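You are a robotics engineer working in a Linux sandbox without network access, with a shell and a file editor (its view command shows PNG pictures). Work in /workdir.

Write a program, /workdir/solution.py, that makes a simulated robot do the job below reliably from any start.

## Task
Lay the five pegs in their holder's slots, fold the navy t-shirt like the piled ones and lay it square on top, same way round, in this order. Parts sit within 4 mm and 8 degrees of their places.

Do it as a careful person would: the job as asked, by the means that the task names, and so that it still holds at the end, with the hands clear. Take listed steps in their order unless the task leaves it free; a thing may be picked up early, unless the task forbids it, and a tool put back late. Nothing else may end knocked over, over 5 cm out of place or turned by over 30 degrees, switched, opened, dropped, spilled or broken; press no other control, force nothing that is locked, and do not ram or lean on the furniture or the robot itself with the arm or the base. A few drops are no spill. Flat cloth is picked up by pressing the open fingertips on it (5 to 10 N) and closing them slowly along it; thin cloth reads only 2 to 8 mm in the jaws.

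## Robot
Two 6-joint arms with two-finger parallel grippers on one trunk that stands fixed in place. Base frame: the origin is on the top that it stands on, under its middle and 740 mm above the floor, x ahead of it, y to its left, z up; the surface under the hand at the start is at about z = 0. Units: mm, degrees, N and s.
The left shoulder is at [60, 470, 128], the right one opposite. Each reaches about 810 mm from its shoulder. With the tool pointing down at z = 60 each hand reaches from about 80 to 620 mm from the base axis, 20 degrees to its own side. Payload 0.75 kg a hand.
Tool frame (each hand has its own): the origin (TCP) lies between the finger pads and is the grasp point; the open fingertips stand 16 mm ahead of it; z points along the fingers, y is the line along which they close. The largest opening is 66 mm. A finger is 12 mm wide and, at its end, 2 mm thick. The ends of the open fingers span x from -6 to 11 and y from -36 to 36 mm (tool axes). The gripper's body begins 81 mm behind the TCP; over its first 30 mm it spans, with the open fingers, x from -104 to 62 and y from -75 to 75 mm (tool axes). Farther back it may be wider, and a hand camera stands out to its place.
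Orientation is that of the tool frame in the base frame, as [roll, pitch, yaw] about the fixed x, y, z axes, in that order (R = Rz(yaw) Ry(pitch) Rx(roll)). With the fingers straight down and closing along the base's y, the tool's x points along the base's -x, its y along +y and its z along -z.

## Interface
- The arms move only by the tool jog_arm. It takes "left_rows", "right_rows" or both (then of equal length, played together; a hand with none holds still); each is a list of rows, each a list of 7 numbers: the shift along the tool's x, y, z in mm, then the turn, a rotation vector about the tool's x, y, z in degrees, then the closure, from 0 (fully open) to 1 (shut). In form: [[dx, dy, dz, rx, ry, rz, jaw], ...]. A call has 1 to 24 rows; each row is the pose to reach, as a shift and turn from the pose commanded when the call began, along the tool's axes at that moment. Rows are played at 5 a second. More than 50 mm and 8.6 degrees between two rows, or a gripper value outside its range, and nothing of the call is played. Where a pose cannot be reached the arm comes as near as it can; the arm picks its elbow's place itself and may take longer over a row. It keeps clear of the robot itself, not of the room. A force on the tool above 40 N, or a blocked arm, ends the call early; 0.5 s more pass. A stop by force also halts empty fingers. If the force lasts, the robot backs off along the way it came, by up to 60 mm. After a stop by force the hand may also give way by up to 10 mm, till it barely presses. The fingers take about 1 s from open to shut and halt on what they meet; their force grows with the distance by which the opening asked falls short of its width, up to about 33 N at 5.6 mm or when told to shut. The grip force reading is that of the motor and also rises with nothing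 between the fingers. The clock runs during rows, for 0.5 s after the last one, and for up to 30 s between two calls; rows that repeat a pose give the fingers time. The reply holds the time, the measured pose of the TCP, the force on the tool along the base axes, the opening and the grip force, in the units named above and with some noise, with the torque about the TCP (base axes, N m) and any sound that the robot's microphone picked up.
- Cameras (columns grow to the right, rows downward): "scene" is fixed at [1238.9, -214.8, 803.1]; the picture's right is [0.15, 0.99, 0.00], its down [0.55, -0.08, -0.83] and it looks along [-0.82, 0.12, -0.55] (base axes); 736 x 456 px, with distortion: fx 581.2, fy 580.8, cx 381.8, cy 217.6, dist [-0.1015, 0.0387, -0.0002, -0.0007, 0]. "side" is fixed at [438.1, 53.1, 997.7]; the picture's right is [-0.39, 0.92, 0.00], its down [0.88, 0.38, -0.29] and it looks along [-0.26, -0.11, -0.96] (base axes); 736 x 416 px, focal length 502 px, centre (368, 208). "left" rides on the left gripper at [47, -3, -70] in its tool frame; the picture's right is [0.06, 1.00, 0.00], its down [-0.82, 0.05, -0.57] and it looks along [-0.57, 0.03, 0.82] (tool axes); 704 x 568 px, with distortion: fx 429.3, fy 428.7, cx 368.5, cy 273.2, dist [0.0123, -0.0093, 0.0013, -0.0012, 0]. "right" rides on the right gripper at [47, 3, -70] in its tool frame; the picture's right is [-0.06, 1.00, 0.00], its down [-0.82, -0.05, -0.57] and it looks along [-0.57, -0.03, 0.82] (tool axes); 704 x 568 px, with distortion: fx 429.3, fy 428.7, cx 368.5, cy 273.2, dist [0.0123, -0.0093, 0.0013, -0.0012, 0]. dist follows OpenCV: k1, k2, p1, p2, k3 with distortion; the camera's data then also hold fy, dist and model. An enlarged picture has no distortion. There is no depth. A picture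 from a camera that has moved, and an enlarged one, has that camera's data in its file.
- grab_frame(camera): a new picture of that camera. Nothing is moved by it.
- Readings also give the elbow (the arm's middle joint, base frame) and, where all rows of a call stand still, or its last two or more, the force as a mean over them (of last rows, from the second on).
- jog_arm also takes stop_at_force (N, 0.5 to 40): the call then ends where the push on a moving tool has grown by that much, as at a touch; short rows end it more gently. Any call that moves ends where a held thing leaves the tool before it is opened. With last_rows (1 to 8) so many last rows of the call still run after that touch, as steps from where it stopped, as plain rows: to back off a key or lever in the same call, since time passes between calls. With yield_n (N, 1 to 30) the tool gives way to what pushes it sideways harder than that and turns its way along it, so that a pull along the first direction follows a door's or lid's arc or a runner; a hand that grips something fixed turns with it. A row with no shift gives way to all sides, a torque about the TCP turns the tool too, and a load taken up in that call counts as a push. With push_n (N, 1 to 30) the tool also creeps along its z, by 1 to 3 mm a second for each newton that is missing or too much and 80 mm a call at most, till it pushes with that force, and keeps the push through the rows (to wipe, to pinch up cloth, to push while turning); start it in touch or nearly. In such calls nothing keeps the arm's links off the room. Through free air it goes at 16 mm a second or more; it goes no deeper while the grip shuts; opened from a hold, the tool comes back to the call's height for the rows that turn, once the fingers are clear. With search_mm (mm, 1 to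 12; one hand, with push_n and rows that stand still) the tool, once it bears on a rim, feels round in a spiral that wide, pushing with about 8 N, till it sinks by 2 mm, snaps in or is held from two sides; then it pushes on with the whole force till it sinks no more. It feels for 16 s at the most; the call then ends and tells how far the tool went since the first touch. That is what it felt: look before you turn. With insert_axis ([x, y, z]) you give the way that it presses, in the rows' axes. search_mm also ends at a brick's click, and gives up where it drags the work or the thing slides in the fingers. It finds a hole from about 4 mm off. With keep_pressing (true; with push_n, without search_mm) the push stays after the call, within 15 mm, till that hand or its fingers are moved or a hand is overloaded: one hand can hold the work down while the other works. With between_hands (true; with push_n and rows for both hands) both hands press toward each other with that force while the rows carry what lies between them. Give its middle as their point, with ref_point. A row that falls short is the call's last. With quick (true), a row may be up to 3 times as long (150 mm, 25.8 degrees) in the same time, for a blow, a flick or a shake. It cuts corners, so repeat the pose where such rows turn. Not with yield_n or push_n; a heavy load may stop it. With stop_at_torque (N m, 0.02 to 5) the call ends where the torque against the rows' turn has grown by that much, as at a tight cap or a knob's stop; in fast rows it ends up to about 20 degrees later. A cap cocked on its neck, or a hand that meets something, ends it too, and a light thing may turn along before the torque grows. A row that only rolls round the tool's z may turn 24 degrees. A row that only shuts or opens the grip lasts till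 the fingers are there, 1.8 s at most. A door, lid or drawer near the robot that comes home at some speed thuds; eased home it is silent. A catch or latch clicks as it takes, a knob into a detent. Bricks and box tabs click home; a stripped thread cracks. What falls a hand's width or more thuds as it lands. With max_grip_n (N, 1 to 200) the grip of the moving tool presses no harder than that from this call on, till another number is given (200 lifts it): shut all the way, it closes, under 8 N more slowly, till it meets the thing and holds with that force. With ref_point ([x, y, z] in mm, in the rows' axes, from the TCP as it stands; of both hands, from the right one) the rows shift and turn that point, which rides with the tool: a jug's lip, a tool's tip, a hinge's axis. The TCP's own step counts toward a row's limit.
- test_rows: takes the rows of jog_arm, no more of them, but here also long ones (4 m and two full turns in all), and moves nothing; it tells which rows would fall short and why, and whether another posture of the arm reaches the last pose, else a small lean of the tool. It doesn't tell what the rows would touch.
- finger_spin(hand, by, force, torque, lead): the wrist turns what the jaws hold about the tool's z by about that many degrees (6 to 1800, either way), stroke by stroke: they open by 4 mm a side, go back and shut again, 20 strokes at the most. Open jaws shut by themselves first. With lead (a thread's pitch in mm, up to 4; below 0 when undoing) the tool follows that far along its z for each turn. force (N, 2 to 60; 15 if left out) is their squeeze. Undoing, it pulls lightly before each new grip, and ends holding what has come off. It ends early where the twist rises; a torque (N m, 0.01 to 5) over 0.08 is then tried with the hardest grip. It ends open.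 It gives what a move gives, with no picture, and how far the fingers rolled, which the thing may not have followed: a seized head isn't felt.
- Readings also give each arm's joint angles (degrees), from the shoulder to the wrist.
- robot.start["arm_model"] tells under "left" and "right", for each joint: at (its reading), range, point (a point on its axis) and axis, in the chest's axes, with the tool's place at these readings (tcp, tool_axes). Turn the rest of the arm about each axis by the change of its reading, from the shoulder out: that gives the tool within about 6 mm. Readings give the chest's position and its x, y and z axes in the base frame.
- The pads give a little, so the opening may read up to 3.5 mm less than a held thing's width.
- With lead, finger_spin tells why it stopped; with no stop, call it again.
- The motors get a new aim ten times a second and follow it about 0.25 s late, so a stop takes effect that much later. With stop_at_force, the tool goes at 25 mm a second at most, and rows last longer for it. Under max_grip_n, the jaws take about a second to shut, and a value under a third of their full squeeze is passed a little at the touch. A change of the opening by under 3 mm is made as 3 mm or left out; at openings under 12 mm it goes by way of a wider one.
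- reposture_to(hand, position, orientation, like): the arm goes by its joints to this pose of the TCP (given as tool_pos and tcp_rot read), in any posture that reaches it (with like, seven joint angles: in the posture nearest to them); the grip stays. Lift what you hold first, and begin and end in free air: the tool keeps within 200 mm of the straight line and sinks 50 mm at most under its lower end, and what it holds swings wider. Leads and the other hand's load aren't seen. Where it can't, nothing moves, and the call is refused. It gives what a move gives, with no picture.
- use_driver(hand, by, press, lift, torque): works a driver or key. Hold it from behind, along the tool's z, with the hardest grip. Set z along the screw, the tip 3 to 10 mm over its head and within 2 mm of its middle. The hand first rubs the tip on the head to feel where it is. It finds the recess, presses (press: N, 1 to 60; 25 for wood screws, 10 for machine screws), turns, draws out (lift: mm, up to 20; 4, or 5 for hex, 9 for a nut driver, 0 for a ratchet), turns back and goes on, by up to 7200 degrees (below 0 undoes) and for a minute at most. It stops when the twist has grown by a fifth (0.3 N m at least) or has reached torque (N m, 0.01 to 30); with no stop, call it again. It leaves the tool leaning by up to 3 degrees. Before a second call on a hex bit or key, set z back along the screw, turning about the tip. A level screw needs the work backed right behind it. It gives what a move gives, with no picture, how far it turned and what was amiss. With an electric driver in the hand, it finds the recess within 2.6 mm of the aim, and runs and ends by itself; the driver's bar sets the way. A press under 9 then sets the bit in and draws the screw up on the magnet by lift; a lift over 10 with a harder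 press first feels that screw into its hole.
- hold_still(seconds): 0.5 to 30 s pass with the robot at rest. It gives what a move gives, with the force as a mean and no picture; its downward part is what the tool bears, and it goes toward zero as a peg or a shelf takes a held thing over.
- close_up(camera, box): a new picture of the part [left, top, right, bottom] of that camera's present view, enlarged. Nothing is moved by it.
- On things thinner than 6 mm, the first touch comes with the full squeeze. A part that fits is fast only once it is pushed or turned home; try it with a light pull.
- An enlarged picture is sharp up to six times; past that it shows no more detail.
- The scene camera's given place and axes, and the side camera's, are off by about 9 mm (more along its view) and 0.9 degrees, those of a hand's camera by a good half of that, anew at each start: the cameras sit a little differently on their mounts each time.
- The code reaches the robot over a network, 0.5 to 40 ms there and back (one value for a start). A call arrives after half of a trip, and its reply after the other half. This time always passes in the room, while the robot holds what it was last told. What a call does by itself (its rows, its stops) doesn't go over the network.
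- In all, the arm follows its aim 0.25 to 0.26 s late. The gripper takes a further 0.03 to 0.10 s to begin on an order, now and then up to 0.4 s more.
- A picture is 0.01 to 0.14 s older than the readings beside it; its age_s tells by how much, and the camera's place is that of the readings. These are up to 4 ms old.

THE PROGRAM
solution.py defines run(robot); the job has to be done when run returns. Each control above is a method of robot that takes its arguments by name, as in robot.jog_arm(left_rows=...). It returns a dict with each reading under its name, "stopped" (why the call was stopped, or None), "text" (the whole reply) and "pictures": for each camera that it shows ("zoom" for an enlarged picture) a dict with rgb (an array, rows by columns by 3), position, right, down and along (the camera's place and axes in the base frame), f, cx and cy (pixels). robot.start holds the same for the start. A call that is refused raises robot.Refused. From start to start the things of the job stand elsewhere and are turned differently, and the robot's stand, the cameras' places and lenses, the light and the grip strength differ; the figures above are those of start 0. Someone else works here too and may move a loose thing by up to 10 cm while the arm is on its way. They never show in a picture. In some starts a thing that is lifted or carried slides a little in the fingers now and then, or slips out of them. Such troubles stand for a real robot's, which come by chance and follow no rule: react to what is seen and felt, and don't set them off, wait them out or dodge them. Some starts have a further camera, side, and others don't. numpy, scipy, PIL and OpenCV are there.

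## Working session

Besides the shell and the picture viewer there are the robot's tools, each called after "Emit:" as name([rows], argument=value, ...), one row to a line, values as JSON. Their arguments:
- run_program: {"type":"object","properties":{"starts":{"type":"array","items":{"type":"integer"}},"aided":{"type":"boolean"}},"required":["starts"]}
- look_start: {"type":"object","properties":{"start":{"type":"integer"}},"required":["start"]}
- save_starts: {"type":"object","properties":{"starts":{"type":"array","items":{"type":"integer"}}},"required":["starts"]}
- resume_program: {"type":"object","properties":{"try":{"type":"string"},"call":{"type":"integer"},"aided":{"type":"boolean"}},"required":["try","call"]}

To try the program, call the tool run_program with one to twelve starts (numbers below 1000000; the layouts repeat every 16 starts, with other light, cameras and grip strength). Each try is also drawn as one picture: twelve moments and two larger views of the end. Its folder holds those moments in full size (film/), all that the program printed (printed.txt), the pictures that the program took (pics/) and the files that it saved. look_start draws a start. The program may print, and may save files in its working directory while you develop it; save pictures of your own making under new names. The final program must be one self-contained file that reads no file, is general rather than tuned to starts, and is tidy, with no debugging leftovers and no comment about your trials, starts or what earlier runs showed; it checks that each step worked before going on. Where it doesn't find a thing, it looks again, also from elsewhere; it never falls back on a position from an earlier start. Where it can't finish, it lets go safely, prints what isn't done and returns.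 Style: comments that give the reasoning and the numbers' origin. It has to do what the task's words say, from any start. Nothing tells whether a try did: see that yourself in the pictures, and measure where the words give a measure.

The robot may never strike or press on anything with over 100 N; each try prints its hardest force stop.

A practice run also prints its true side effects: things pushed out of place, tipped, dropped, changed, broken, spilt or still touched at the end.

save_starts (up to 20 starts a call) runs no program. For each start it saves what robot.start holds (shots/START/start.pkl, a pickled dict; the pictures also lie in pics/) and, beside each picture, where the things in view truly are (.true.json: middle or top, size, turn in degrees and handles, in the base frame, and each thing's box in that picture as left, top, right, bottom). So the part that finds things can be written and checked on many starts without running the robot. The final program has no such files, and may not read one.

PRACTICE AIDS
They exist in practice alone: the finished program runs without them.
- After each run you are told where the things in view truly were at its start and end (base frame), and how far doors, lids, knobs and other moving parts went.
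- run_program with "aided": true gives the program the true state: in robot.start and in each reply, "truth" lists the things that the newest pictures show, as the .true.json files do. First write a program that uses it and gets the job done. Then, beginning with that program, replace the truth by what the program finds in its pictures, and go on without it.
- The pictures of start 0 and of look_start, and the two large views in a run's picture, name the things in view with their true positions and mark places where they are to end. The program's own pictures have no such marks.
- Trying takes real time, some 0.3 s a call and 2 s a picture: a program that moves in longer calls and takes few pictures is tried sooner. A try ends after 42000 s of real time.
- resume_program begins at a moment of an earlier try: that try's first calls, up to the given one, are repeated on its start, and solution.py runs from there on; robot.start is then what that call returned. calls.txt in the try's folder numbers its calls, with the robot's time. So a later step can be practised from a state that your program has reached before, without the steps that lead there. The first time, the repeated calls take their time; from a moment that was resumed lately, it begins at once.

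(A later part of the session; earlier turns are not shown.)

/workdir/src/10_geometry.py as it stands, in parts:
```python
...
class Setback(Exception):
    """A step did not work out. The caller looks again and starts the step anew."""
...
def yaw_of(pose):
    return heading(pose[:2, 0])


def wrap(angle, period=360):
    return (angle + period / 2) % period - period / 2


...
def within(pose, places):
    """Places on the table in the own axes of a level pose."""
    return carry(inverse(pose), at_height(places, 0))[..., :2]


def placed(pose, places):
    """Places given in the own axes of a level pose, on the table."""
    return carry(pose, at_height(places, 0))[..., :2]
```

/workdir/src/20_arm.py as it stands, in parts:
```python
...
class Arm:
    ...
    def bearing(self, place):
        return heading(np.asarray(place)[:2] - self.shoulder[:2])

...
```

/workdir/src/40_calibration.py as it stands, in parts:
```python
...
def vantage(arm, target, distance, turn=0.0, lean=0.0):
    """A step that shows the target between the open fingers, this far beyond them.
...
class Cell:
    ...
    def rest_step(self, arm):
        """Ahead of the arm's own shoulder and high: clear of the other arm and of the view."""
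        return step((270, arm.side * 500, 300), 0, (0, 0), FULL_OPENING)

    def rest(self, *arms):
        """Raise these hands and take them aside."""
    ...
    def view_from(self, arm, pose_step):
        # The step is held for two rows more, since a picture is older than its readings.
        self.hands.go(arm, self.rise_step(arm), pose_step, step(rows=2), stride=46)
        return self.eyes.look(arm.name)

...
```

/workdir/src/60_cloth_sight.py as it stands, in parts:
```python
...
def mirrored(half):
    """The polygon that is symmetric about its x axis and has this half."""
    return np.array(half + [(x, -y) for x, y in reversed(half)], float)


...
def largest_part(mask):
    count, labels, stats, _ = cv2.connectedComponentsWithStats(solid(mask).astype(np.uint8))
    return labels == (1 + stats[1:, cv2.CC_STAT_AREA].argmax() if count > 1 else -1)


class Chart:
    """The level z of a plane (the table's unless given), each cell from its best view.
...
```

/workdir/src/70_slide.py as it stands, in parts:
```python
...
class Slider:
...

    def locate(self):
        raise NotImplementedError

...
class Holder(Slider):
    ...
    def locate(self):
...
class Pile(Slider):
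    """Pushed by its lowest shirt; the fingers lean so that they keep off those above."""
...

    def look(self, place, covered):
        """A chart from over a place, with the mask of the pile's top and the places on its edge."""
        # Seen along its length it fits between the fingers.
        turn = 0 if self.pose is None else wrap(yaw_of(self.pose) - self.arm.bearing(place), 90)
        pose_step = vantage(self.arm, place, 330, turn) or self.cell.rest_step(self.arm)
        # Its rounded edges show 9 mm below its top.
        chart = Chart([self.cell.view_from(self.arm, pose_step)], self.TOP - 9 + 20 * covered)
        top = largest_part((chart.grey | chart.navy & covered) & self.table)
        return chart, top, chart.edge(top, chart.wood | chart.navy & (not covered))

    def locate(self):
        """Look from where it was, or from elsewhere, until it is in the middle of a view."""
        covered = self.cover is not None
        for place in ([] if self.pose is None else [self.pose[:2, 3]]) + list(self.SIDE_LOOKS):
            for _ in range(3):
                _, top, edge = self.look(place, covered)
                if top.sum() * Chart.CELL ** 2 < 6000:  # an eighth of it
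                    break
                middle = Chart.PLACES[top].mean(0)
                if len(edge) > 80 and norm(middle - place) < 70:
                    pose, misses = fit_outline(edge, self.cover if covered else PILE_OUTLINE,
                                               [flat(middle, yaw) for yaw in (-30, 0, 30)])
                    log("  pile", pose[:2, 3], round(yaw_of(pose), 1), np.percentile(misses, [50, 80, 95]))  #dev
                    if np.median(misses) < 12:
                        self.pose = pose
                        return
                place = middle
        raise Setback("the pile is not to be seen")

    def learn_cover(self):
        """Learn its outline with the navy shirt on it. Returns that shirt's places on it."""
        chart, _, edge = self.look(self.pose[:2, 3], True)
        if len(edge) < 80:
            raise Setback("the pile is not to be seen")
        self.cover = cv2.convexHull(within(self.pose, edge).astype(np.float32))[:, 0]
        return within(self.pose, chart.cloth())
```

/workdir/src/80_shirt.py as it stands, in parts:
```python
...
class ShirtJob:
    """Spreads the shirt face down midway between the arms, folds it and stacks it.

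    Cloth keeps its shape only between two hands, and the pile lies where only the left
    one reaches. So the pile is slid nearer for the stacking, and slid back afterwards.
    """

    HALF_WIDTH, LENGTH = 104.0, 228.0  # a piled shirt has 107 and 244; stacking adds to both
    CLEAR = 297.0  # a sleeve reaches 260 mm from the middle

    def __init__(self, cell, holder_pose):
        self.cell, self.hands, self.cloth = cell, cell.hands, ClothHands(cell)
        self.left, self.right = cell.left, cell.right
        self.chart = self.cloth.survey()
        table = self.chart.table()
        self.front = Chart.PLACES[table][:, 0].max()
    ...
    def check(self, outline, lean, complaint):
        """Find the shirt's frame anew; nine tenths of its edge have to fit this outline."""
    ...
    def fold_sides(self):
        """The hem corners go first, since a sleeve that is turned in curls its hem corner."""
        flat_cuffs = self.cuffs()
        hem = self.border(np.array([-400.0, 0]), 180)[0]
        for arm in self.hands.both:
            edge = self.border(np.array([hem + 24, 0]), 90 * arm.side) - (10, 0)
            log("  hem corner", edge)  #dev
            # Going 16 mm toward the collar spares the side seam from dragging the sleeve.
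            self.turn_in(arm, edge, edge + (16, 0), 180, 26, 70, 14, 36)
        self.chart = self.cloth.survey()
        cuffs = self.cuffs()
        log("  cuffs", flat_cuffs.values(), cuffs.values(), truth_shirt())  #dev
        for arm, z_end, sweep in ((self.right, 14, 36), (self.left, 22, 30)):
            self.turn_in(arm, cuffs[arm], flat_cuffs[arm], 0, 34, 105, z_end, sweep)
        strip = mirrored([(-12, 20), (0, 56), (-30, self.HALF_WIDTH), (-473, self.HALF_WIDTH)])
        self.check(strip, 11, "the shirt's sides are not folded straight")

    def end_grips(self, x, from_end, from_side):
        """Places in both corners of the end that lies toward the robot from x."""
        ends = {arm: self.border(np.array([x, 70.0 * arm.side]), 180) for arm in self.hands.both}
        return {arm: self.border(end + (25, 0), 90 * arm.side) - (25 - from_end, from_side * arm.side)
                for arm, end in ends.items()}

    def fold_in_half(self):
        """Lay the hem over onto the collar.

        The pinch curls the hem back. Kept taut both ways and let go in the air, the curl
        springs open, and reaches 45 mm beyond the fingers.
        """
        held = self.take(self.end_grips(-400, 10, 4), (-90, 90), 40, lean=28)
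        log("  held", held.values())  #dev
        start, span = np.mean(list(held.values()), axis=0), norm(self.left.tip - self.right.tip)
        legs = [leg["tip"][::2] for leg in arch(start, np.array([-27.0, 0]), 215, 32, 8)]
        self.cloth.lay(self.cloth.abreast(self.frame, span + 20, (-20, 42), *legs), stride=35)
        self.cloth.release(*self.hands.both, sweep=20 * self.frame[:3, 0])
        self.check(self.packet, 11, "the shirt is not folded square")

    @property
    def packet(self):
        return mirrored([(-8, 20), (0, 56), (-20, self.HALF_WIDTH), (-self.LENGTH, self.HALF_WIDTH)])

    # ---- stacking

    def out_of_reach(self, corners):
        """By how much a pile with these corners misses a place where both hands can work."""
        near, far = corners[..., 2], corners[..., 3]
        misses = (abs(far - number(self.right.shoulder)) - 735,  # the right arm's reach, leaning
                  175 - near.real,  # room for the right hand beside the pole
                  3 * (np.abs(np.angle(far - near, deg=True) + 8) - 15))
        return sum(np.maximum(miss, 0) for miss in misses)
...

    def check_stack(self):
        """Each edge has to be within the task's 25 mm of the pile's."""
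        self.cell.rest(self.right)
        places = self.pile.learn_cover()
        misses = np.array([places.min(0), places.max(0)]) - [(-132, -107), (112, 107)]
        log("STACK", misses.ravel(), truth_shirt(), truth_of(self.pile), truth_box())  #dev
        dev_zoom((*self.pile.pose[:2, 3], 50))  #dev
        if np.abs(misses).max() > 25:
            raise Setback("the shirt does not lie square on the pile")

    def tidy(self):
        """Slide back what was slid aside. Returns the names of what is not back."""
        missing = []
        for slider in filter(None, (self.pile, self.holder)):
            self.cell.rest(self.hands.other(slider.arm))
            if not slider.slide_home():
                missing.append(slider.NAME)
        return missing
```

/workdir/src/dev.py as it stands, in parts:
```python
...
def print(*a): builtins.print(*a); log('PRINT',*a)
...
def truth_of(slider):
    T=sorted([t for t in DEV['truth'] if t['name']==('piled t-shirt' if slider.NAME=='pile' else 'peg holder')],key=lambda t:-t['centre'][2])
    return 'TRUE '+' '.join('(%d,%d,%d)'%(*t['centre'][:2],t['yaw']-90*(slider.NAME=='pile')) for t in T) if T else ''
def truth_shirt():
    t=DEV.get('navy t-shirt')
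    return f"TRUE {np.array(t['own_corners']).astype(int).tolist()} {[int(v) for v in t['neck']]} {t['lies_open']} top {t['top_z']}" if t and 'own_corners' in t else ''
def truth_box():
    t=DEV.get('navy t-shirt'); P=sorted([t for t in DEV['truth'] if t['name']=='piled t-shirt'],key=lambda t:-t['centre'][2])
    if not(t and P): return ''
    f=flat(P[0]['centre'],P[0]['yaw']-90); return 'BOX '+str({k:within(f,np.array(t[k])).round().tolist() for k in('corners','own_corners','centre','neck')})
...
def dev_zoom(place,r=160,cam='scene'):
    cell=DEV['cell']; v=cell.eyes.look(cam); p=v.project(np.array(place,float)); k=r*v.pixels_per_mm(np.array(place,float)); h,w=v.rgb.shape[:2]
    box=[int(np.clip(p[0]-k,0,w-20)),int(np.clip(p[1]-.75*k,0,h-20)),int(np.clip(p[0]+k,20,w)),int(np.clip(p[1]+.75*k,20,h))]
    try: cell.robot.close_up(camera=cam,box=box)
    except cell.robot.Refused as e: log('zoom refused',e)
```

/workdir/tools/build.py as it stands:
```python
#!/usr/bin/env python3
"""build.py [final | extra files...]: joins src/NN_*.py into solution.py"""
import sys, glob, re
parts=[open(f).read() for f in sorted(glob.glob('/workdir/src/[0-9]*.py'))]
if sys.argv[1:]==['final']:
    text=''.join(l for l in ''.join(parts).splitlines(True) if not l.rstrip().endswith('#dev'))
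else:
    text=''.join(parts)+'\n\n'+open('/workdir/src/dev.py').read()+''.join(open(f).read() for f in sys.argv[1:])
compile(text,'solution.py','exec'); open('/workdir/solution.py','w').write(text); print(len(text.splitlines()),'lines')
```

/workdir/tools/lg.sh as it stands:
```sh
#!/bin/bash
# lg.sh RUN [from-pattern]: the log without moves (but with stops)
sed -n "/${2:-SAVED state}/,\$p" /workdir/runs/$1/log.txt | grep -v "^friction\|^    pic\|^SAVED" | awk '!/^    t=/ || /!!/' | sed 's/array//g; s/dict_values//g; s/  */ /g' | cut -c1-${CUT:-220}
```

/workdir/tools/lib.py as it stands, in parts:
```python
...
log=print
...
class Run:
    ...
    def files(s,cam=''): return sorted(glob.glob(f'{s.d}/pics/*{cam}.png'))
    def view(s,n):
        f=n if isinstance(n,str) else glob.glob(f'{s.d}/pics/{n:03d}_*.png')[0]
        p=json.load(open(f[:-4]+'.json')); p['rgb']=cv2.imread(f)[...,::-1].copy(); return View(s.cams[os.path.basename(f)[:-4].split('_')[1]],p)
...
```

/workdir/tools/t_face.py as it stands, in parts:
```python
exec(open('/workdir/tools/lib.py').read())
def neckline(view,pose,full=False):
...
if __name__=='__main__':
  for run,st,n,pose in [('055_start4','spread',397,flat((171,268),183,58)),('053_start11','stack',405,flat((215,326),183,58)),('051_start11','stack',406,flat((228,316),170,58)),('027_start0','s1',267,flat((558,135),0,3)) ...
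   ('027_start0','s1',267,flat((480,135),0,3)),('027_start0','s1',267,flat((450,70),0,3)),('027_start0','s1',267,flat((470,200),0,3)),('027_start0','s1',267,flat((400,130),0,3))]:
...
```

View /workdir/v/m.png

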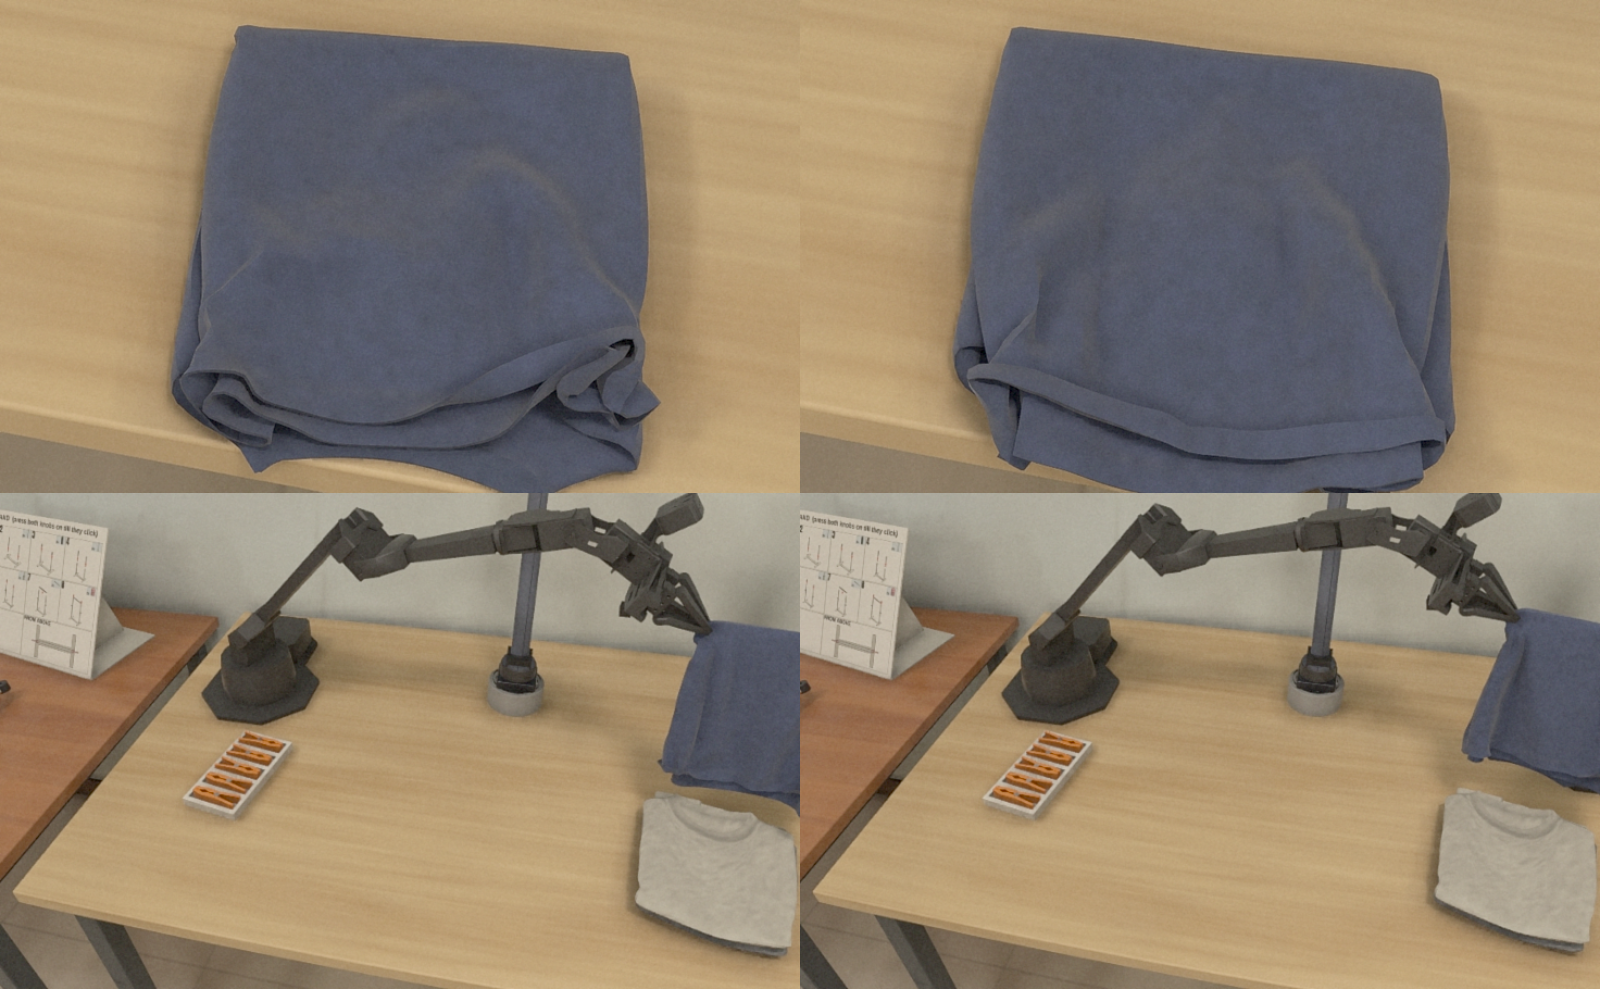

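```bash
cd /workdir && python3 - <<'E'
def sub(f,a,b):
    s=open(f).read(); assert s.count(a)==1,(f,a,s.count(a)); open(f,'w').write(s.replace(a,b))
f='src/70_slide.py'
s=open(f).read(); i=s.index('    def look(self, place, covered):'); j=s.index('    def locate(self):\n        """Look from where')
s=s[:i]+'''    def look(self, places, covered):
        """From over these places: the mask of the pile's top, and the places on its edge."""
        views = []
        for place in places:
            # Seen along its length it fits between the fingers.
            turn = 0 if self.pose is None else wrap(yaw_of(self.pose) - self.arm.bearing(place), 90)
            pose_step = vantage(self.arm, place, 330, turn) or self.cell.rest_step(self.arm)
            views.append(self.cell.view_from(self.arm, pose_step))
        # Its rounded edges show 9 mm below its top; the navy shirt adds 30 mm.
        chart = Chart(views, self.TOP - 9 + 30 * covered)
        top = largest_part((chart.grey | chart.navy & covered) & self.table)
        return top, chart.edge(top, chart.wood | chart.navy & (not covered)), chart

'''+s[j:]
i=s.index('    def learn_cover')
s=s[:i]+'''    def learn_cover(self):
        """Learn its outline with the navy shirt on it. Returns that shirt's edge, in own axes."""
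        _, edge, chart = self.look(placed(self.pose, [(-50, 0), (50, 0)]), True)
        navy_edge = chart.edge(chart.shirt, chart.known)
        if min(len(edge), len(navy_edge)) < 80:
            raise Setback("the shirt is not to be seen on the pile")
        self.cover = cv2.convexHull(within(self.pose, edge).astype(np.float32))[:, 0]
        return within(self.pose, navy_edge)
'''
open(f,'w').write(s)
sub(f,'_, top, edge = self.look(place, covered)','top, edge, _ = self.look([place], covered)')
f='src/80_shirt.py'
s=open(f).read(); i=s.index('    def check_stack'); j=s.index('    def tidy')
s=s[:i]+'''    def check_stack(self):
        """The task allows 25 mm in size and at the edges, and 15 mm for what sticks out."""
        self.cell.rest(self.right)
        edge = self.pile.learn_cover()
        # With the corners of its collar a piled shirt reaches 9 mm farther than its outline.
        misses = np.array([edge.min(0), edge.max(0)]) - np.outer((-1, 1), Pile.HALF) + (9, 0)
        sides = (edge[:, 0], edge[:, 1], -edge[:, 1])
        bulge = max(side.max() - np.median(side[side > side.max() - 40]) for side in sides)
        log("STACK", misses.ravel(), misses[1] - misses[0], bulge, truth_shirt(), truth_of(self.pile), truth_box())  #dev
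        dev_zoom((*self.pile.pose[:2, 3], 50))  #dev
        # A slant of two degrees, which does no harm, reads as 5 mm of bulge.
        if max(np.abs(misses).max(), np.abs(misses[1] - misses[0]).max()) > 25 or bulge > 20:
            raise Setback("the shirt does not lie square on the pile")

'''+s[j:]
open(f,'w').write(s)
sub(f,'HALF_WIDTH, LENGTH = 104.0, 228.0  # a piled shirt has 107 and 244; stacking adds to both','HALF_WIDTH, LENGTH = 98.0, 228.0  # a piled shirt has 107 and 244; folds relax outward')
sub(f,'self.end_grips(-400, 10, 4)','self.end_grips(-400, 10, 8)')
sub(f,'''        strip = mirrored([(-12, 20), (0, 56), (-30, self.HALF_WIDTH), (-473, self.HALF_WIDTH)])
        self.check(strip, 11, "the shirt's sides are not folded straight")''','''        self.check(self.folded(473), 11, "the shirt's sides are not folded straight")''')
s=open(f).read(); i=s.index('    @property\n    def packet'); j=s.index('    # ---- stacking')
s=s[:i]+'''    def folded(self, length):
        """The shirt's outline with its sides turned in."""
        return mirrored([(-10, 20), (0, 56), (-25, self.HALF_WIDTH + 5), (-length, self.HALF_WIDTH)])

'''+s[j:]
s=s.replace('self.check(self.packet,','self.check(self.folded(self.LENGTH),')
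open(f,'w').write(s)
E
python3 tools/build.py && python3 tools/lint.py && python3 - <<'E'
exec(open('/workdir/tools/lib.py').read())
r=Run('056_start11','stack'); fs=r.files('left'); 
import pickle
pose=r.st['more']['pile']['pose']
for f in fs[-3:-1]:
    ch=Chart([r.view(f)],62); edge=within(pose,ch.edge(ch.shirt,ch.known))
    misses = np.array([edge.min(0), edge.max(0)]) - np.outer((-1, 1), Pile.HALF) + (9, 0)
    print(f[-14:],misses.ravel(),misses[1]-misses[0],[round(side.max() - np.median(side[side > side.max() - 40]),1) for side in (edge[:, 0], edge[:, 1], -edge[:, 1])])
r=Run('055_start4','stack'); pose=r.st['more']['pile']['pose']
ch=Chart([r.view(397)],62); edge=within(pose,ch.edge(ch.shirt,ch.known))
misses = np.array([edge.min(0), edge.max(0)]) - np.outer((-1, 1), Pile.HALF) + (9, 0)
print(misses.ravel(),misses[1]-misses[0],[round(side.max() - np.median(side[side > side.max() - 40]),1) for side in (edge[:, 0], edge[:, 1], -edge[:, 1])])
E
```

```text
2359 lines
s/399_left.png [ 1.3 -8.4  5.7 13.9] [ 4.4 22.3] [np.float64(10.0), np.float64(8.1), np.float64(9.4)]
s/403_left.png [ 1.8 -8.4  7.2 13.4] [ 5.4 21.9] [np.float64(11.1), np.float64(7.5), np.float64(9.7)]
[ -8.1 -15.6   1.5  20.5] [ 9.7 36.1] [np.float64(2.7), np.float64(12.4), np.float64(14.2)]
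```

Emit:
run_program(starts=[14,15], aided=true)

```text
start 14: the program ran to its end; ended at 841 s after 491 calls; force stops 1, the hardest at 40 N; side effects: none; picture: runs/057_start14/film.png
truly, at the start (base frame, mm): peg holder middle [409.0, -296.0, 8.0], turned 41.0 degrees; line peg middle [334.0, -144.0, 8.0], turned 43.0 degrees; line peg middle [476.0, 42.0, 8.0], turned 49.0 degrees; line peg middle [393.0, 4.0, 8.0], turned 77.0 degrees; line peg middle [170.0, -98.0, 8.0], turned -110.0 degrees; line peg middle [241.0, 104.0, 8.0], turned 72.0 degrees; navy t-shirt middle [292.0, 248.0, 26.0], its own corners (two of the hem, then the upper outer ends) [[340.0, 283.0, 6.0], [325.0, 231.0, 2.0], [274.0, 278.0, 1.0], [327.0, 106.0, 7.0]], the middle of its top edge [262.0, 201.0, 2.0], 20% lying open
truly, at the end (base frame, mm): peg holder middle [404.0, -294.0, 8.0], turned 39.0 degrees; line peg middle [423.0, -320.0, 14.0], turned 41.0 degrees; line peg middle [360.0, -243.0, 14.0], turned 40.0 degrees; line peg middle [402.0, -295.0, 14.0], turned 39.0 degrees; line peg middle [445.0, -346.0, 14.0], turned -142.0 degrees; line peg middle [382.0, -270.0, 14.0], turned 39.0 degrees; navy t-shirt middle [306.0, 553.0, 56.0], its own corners (two of the hem, then the upper outer ends) [[229.0, 454.0, 48.0], [195.0, 596.0, 50.0], [259.0, 524.0, 46.0], [256.0, 547.0, 57.0]], the middle of its top edge [186.0, 513.0, 41.0], 29% lying open; piled t-shirt middle [302.0, 554.0, 31.0], turned 112.0 degrees; piled t-shirt middle [290.0, 550.0, 10.0], turned 109.0 degrees
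Pegs: a peg is no longer where it was
Shirt: the shirt does not lie flat
All done.

start 15: the program ran to its end; ended at 949 s after 577 calls; force stops 0; side effects: none; picture: runs/057_start15/film.png
truly, at the start (base frame, mm): peg holder middle [254.0, -193.0, 8.0], turned 97.0 degrees; line peg middle [534.0, -158.0, 8.0], turned 55.0 degrees; line peg middle [508.0, 130.0, 8.0], turned -64.0 degrees; line peg middle [384.0, -52.0, 8.0], turned 78.0 degrees; line peg middle [426.0, -190.0, 8.0], turned 59.0 degrees; line peg middle [261.0, -30.0, 8.0], turned -25.0 degrees; navy t-shirt middle [301.0, 265.0, 26.0], its own corners (two of the hem, then the upper outer ends) [[358.0, 283.0, 6.0], [327.0, 239.0, 2.0], [295.0, 300.0, 1.0], [288.0, 120.0, 7.0]], the middle of its top edge [257.0, 231.0, 2.0], 21% lying open
truly, at the end (base frame, mm): peg holder middle [258.0, -197.0, 8.0], turned 99.0 degrees; line peg middle [324.0, -188.0, 14.0], turned 99.0 degrees; line peg middle [290.0, -193.0, 14.0], turned -82.0 degrees; line peg middle [193.0, -209.0, 14.0], turned 99.0 degrees; line peg middle [226.0, -204.0, 14.0], turned 99.0 degrees; line peg middle [257.0, -198.0, 14.0], turned 99.0 degrees; navy t-shirt middle [334.0, 53.0, 21.0], its own corners (two of the hem, then the upper outer ends) [[362.0, 152.0, 20.0], [283.0, 295.0, 2.0], [347.0, 117.0, 1.0], [351.0, -102.0, 19.0]], the middle of its top edge [408.0, 58.0, 4.0], 32% lying open; piled t-shirt middle [321.0, 617.0, 31.0], turned 122.0 degrees; piled t-shirt middle [309.0, 618.0, 10.0], turned 120.0 degrees
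Shirt: the shirt does not lie flat
Shirt: the shirt hangs rolled up
Shirt: the shirt does not lie flat
Shirt: the shirt lies face up
Not done: folding the shirt and laying it on the pile
```

```bash
cd /workdir; CUT=330 tools/lg.sh 057_start14 | grep -v "^ pile"
```

```text
table 568.0 -520.0
 slide holder [ 404.2 -302.9] 41.7 90 TRUE (404,-298,42)
 stroke 2 [ 330. -386.5] 55
 slide holder [ 326.6 -391.3] 54.7 -6 TRUE (326,-387,55)
==== DONE room t 271.7 w 324
 corner right [336.2 103.2] [334.4 105.2] TRUE [[340, 283, 6], [325, 231, 2], [274, 278, 1], [327, 106, 7]] [262, 201, 2] 0.2 top 80.0
 pinch [('right', 1.0, ([324.4, 134.7, 12. ]), ([0.4, 6.7]), 24)]
 pinch [('right', 4.6, ([330.1, 130.9, 13. ]), ([6.1, 2.9]), 24)]
 corner left [330. -10.] [317.4 16.7] TRUE [[348, -263, 1], [326, 14, 2], [319, -119, 1], [318, -337, 327]] [341, -342, 90] 0.28 top 347.0
 pinch [('left', 4.3, ([303.5, -5.1, 5.6]), ([ 1.5, -5.1]), 24)]
 chord 466.1779950040671
 span 476.0124372723287 ([26.066562118167543, 25.92100060950371])
HANG 71 [111.5 110. ] TRUE [[278, 66, 159], [257, 236, 402], [224, 115, 86], [246, -242, 420]] [233, -141, 193] 0.23 top 438.0
 loose end 448.3333333333333 109.66666666666667 TRUE [[400, 65, 12], [172, 252, 33], [449, 115, 1], [165, -254, 46]] [338, -141, 2] 0.52 top 65.0
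 corner left [460. 120.] [448.9 117.9] TRUE [[400, 64, 12], [179, 255, 4], [449, 115, 1], [164, -254, 45]] [338, -141, 2] 0.53 top 64.0
 pinch [('left', 4.3, ([426.2, 112.8, 6.3]), ([ 2.2, -3.2]), 24)]
 span 478.763855418945 ([26.066562118167543, 23.169582462887465])
HANG 305 [ 65.5 150.1] TRUE [[213, -142, 48], [249, 189, 70], [252, 248, 404], [247, -242, 415]] [276, -13, 321] 0.17 top 433.0
 corner right [ 210. -165.] [ 177.8 -129.4] TRUE [[187, -139, 2], [203, 186, 15], [479, 246, 35], [495, -244, 3]] [478, -13, 1] 0.65 top 64.0
 pinch [('right', 5.3, ([ 207.7, -119.7, 7.1]), ([1.7, 6.3]), 24)]
 span 473.40398432923973 ([31.42643320787281, 23.169582462887465])
HANG 145 [ 95.7 -138. ] TRUE [[246, -244, 414], [214, -37, 177], [252, 245, 403], [242, -131, 82]] [252, 127, 182] 0.15 top 441.0
 loose end 464.75 -124.58333333333333 TRUE [[168, -260, 40], [331, -38, 2], [171, 258, 34], [469, -135, 12]] [378, 130, 2] 0.61 top 67.0
 corner right [ 460. -120.] [ 462.5 -141.5] TRUE [[128, -266, 2], [331, -38, 2], [170, 258, 33], [468, -135, 12]] [378, 130, 2] 0.66 top 60.0
 pinch [('right', 4.3, ([ 444.4, -133.9, 5.8]), ([2.4, 2.1]), 24)]
 span 485.0 ([19.738391727910937, 23.169582462887465])
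HANG 333 [ 67.5 -137.3] TRUE [[241, -163, 64], [241, 171, 68], [251, 251, 404], [254, -253, 411]] [269, 2, 297] 0.15 top 434.0
LAID TRUE [[87, -167, 2], [111, 174, 5], [371, 250, 2], [365, -256, 2]] [378, 2, 2] 0.67 top 43.0
 pinch [('left', 2.2, ([414.6, 85.5, 10.7]), ([ 5.6, -5.5]), 30), ('right', 1.9, ([412.3, -88.4, 9.1]), ([3.3, 2.6]), 30)]
 hem 99.0 ([([418., 85.]), ([418., -85.])]) ([([414.6, 85.5]), ([412.3, -88.4])])
CHECK [622.6 -9.8] -2.4 [ 4.1 22.5 42.5 60.4] TRUE [[143, -162, 2], [160, 182, 6], [455, 211, 6], [496, -251, 1]] [519, 2, 2] 0.83 top 33.0
PRINT Shirt: the shirt does not lie flat
==== DONE bad t 430.2 w 2819
 slide holder [ 326.6 -391.5] 54.7 -6 TRUE (326,-387,55)
==== DONE room t 437.1 w 2825
 corner right [ 485.4 -256.9] [ 487.4 -254.8] TRUE [[143, -162, 2], [160, 182, 6], [455, 211, 6], [496, -251, 1]] [519, 2, 2] 0.83 top 33.0
 pinch [('right', 2.9, ([ 482.7, -231.2, 5.1]), ([6.7, 2.8]), 24)]
 corner left [330. -10.] [268. -7.4] TRUE [[362, -204, 9], [241, -13, 3], [377, -124, 11], [327, -345, 308]] [340, -286, 84] 0.27 top 338.0
 corner left [268. -7.4] [271.7 -7.7] TRUE [[362, -204, 9], [241, -13, 3], [377, -124, 11], [327, -345, 308]] [340, -286, 84] 0.27 top 338.0
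 pinch [('left', 3.1, ([281.1, -25.3, 5.8]), ([ 5.1, -7.3]), 24)]
 chord 451.94628796022437
 span 483.97105320253837 ([24.03945649982003, 19.989490297641588])
HANG 157 [95.4 93.9] TRUE [[218, 48, 163], [236, 243, 403], [240, 145, 87], [259, -252, 403]] [242, -123, 179] 0.19 top 434.0
 loose end 464.70588235294116 132.23529411764707 TRUE [[337, 49, 1], [152, 260, 34], [467, 137, 6], [181, -269, 35]] [377, -129, 2] 0.62 top 66.0
 corner left [460. 120.] [463.2 141.2] TRUE [[339, 50, 1], [135, 252, 2], [466, 137, 6], [179, -269, 34]] [378, -130, 2] 0.63 top 57.0
 pinch [('left', 3.4, ([443.7, 132.6, 7.4]), ([ 5.7, -3.4]), 24)]
 span 482.69162102610846 ([24.03945649982003, 21.268922474071534])
HANG 336 [63.9 84.2] TRUE [[241, -152, 56], [237, 179, 62], [256, 247, 410], [258, -251, 405]] [296, 2, 297] 0.19 top 435.0
 corner right [ 210. -165.] [ 197.5 -158.9] TRUE [[198, -161, 2], [188, 174, 9], [483, 249, 37], [476, -260, 8]] [538, 2, 2] 0.71 top 62.0
 pinch [('right', 5.3, ([ 227.1, -144.6, 6.7]), ([5.1, 1.4]), 24)]
 span 473.8322795551071 ([32.89879797082135, 21.268922474071534])
HANG 155 [ 95.8 -116.7] TRUE [[244, -246, 415], [220, -39, 168], [259, 242, 407], [237, -142, 81]] [257, 125, 179] 0.17 top 437.0
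 loose end 462.625 -144.625 TRUE [[167, -265, 44], [327, -33, 1], [171, 257, 39], [468, -141, 5]] [377, 128, 2] 0.6 top 66.0
 corner right [ 460. -120.] [ 463.6 -150.7] TRUE [[152, -264, 4], [327, -33, 1], [171, 257, 37], [467, -141, 5]] [377, 128, 2] 0.64 top 62.0
 pinch [('right', 4.1, ([ 439. , -144.5, 5.7]), ([1. , 1.5]), 24)]
 span 481.3066677068807 ([25.42440981904774, 21.268922474071534])
HANG 337 [ 59.6 147.9] TRUE [[236, -173, 59], [240, 168, 62], [257, 246, 410], [258, -240, 406]] [303, 5, 293] 0.21 top 434.0
LAID TRUE [[79, -174, 2], [80, 164, 8], [371, 258, 6], [372, -252, 1]] [447, 6, 3] 0.74 top 30.0
 pinch [('left', 2.9, ([445.3, 86.8, 6.8]), ([ 4.3, -4.2]), 30), ('right', 2.4, ([422.7, -87.4, 7.5]), ([3.7, 3.6]), 30)]
 hem 81.0 ([([450., 85.]), ([428., -85.])]) ([([445.3, 86.8]), ([422.7, -87.4])])
CHECK [575.4 10.4] 2.6 [ 3.6 7.6 11.1 16.2] TRUE [[106, -188, 2], [90, 154, 7], [456, 264, 2], [477, -246, 1]] [561, 15, 3] 0.95 top 25.0
FACE left [557. 179.4 246.9] 0.020364046
FACE right [ 549.2 -162.7 241.8] 0.0074715614
==== DONE spread t 588.7 w 4633
 hem corner [-461.9 174.4]
 pinch [('left', 3.1, ([117.8, 151.7, 5.3]), ([ 5.4, -3.8]), 24)]
 hem corner [-461.9 -175.9]
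 pinch [('right', 1.9, ([ 126.5, -175.9, 7.4]), ([-1. , 1.7]), 24)]
 cuffs ([([-119.2, 259.1]), ([-123.1, -252.6])]) ([([-151.1, 252.6]), ([-139.9, -251.2])]) TRUE [[112, -33, 19], [118, 1, 18], [424, 259, 3], [459, -244, 2]] [560, 18, 7] 0.78 top 30.0
 pinch [('right', 2.6, ([ 444.3, -226.9, 4.7]), ([3.9, 7.8]), 24)]
 pinch [('left', 2.6, ([412.7, 236.8, 6.1]), ([ 5.1, -6.2]), 24)]
CHECK [567.3 13. ] 3.0 [ 2.3 5.7 7.9 13.9] TRUE [[120, -27, 14], [127, 2, 13], [472, -29, 25], [457, 23, 20]] [560, 20, 3] 0.52 top 36.0
==== DONE sides t 659.1 w 5323
 pinch [('left', 5.5, ([103.2, 60.2, 6.2]), ([ 5.5, -6.9]), 28), ('right', 1.9, ([111.2, -90.9, 7.9]), ([2.7, 4. ]), 28)]
 held ([([-461. , 71.2]), ([-460.8, -80.1])])
CHECK [566.8 14.4] 2.5 [ 2.7 7.9 9.5 18.2] TRUE [[555, -24, 5], [548, 101, 5], [464, -28, 23], [448, 26, 19]] [553, 20, 2] 0.27 top 40.0
==== DONE half t 678.0 w 5582
 slide pile [299.4 551.1] 21.6 352 TRUE (294,552,22) (281,553,20)
 stroke 3 [325.2 289.8] -10
 slide pile [344. 296.8] -3.3 31 TRUE (339,298,-1) (331,310,-3)
 stroke 3 [341.6 268.9] -7
 slide pile [346.3 265. ] -3.9 3 TRUE (342,267,-2) (334,278,-5)
CHECK [567.4 15.1] 2.6 [ 2.9 7.8 9.6 17.6] TRUE [[555, -24, 5], [548, 101, 5], [464, -28, 23], [448, 26, 19]] [553, 20, 2] 0.27 top 40.0
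==== DONE fetch t 719.6 w 5625
 pinch [('left', 6.0, ([349.2, 84.2, 10.1]), ([ 6.1, -7.4]), 20), ('right', 7.7, ([355.2, -80.2, 11.4]), ([ 2.6, -1.5]), 20)]
 held ([([-214.8, 79.1]), ([-216.3, -85.5])]) 231.62827841603178 180.5801609968077
==== DONE stack t 745.0 w 6163
STACK [-11.2 -4.9 3.2 -6.8] [14.3 -1.8] 8.903849774444097 TRUE [[234, 205, 48], [261, 348, 51], [290, 257, 46], [297, 279, 57]] [220, 275, 41] 0.28 top 80.0 TRUE (342,267,-2) (334,278,-5) BOX {'corners': [[103.0, -100.0], [108.0, 95.0], [-115.0, 107.0], [-100.0, -110.0]], 'own_corners': [[-106.0, -66.0], [-84.0, 78.0], [-52.0, -
 slide pile [347.5 265.5] -3.7 290 TRUE (342,267,-2) (334,278,-5)
 stroke 1 [343.8 363.3] 8
 slide pile [347.8 363.2] 4.3 193 TRUE (342,364,6) (329,364,3)
 stroke 1 [334.2 446. ] 14
 slide pile [337.1 446.2] 10.4 110 TRUE (332,447,12) (319,442,9)
 stroke 1 [304.2 552.9] 24
 slide pile [303.5 552.9] 20.4 1 TRUE (302,554,22) (290,550,19)
 slide holder [ 326.6 -391.2] 54.7 114 TRUE (326,-387,55)
 stroke 0 [ 341.7 -367.7] 60
 slide holder [ 343.8 -363.3] 59.9 83 TRUE (343,-359,60)
 stroke 0 [ 397.8 -299.5] 40
 t=823.4 w=6393 #481 n=7 r tip=[ 294.8 -418. 2.9] miss=[-59.7 -98.7 -4.6] F=[ 2.4 1.4 -0.7] w=55.0 !! stopped in row 3 (right hand): the force on the tool passed its limit at 40 N (the readings are from after the stop); the commanded pose is now the measured one ['stopped in row 3 (right hand): the force on the tool passed its l
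 slide holder [ 344.6 -363.1] 59.9 82 TRUE (343,-359,60)
 stroke 0 [ 398.5 -299.2] 40
 slide holder [ 405.1 -298.7] 39.4 1 TRUE (404,-294,39)
PRINT All done.
```

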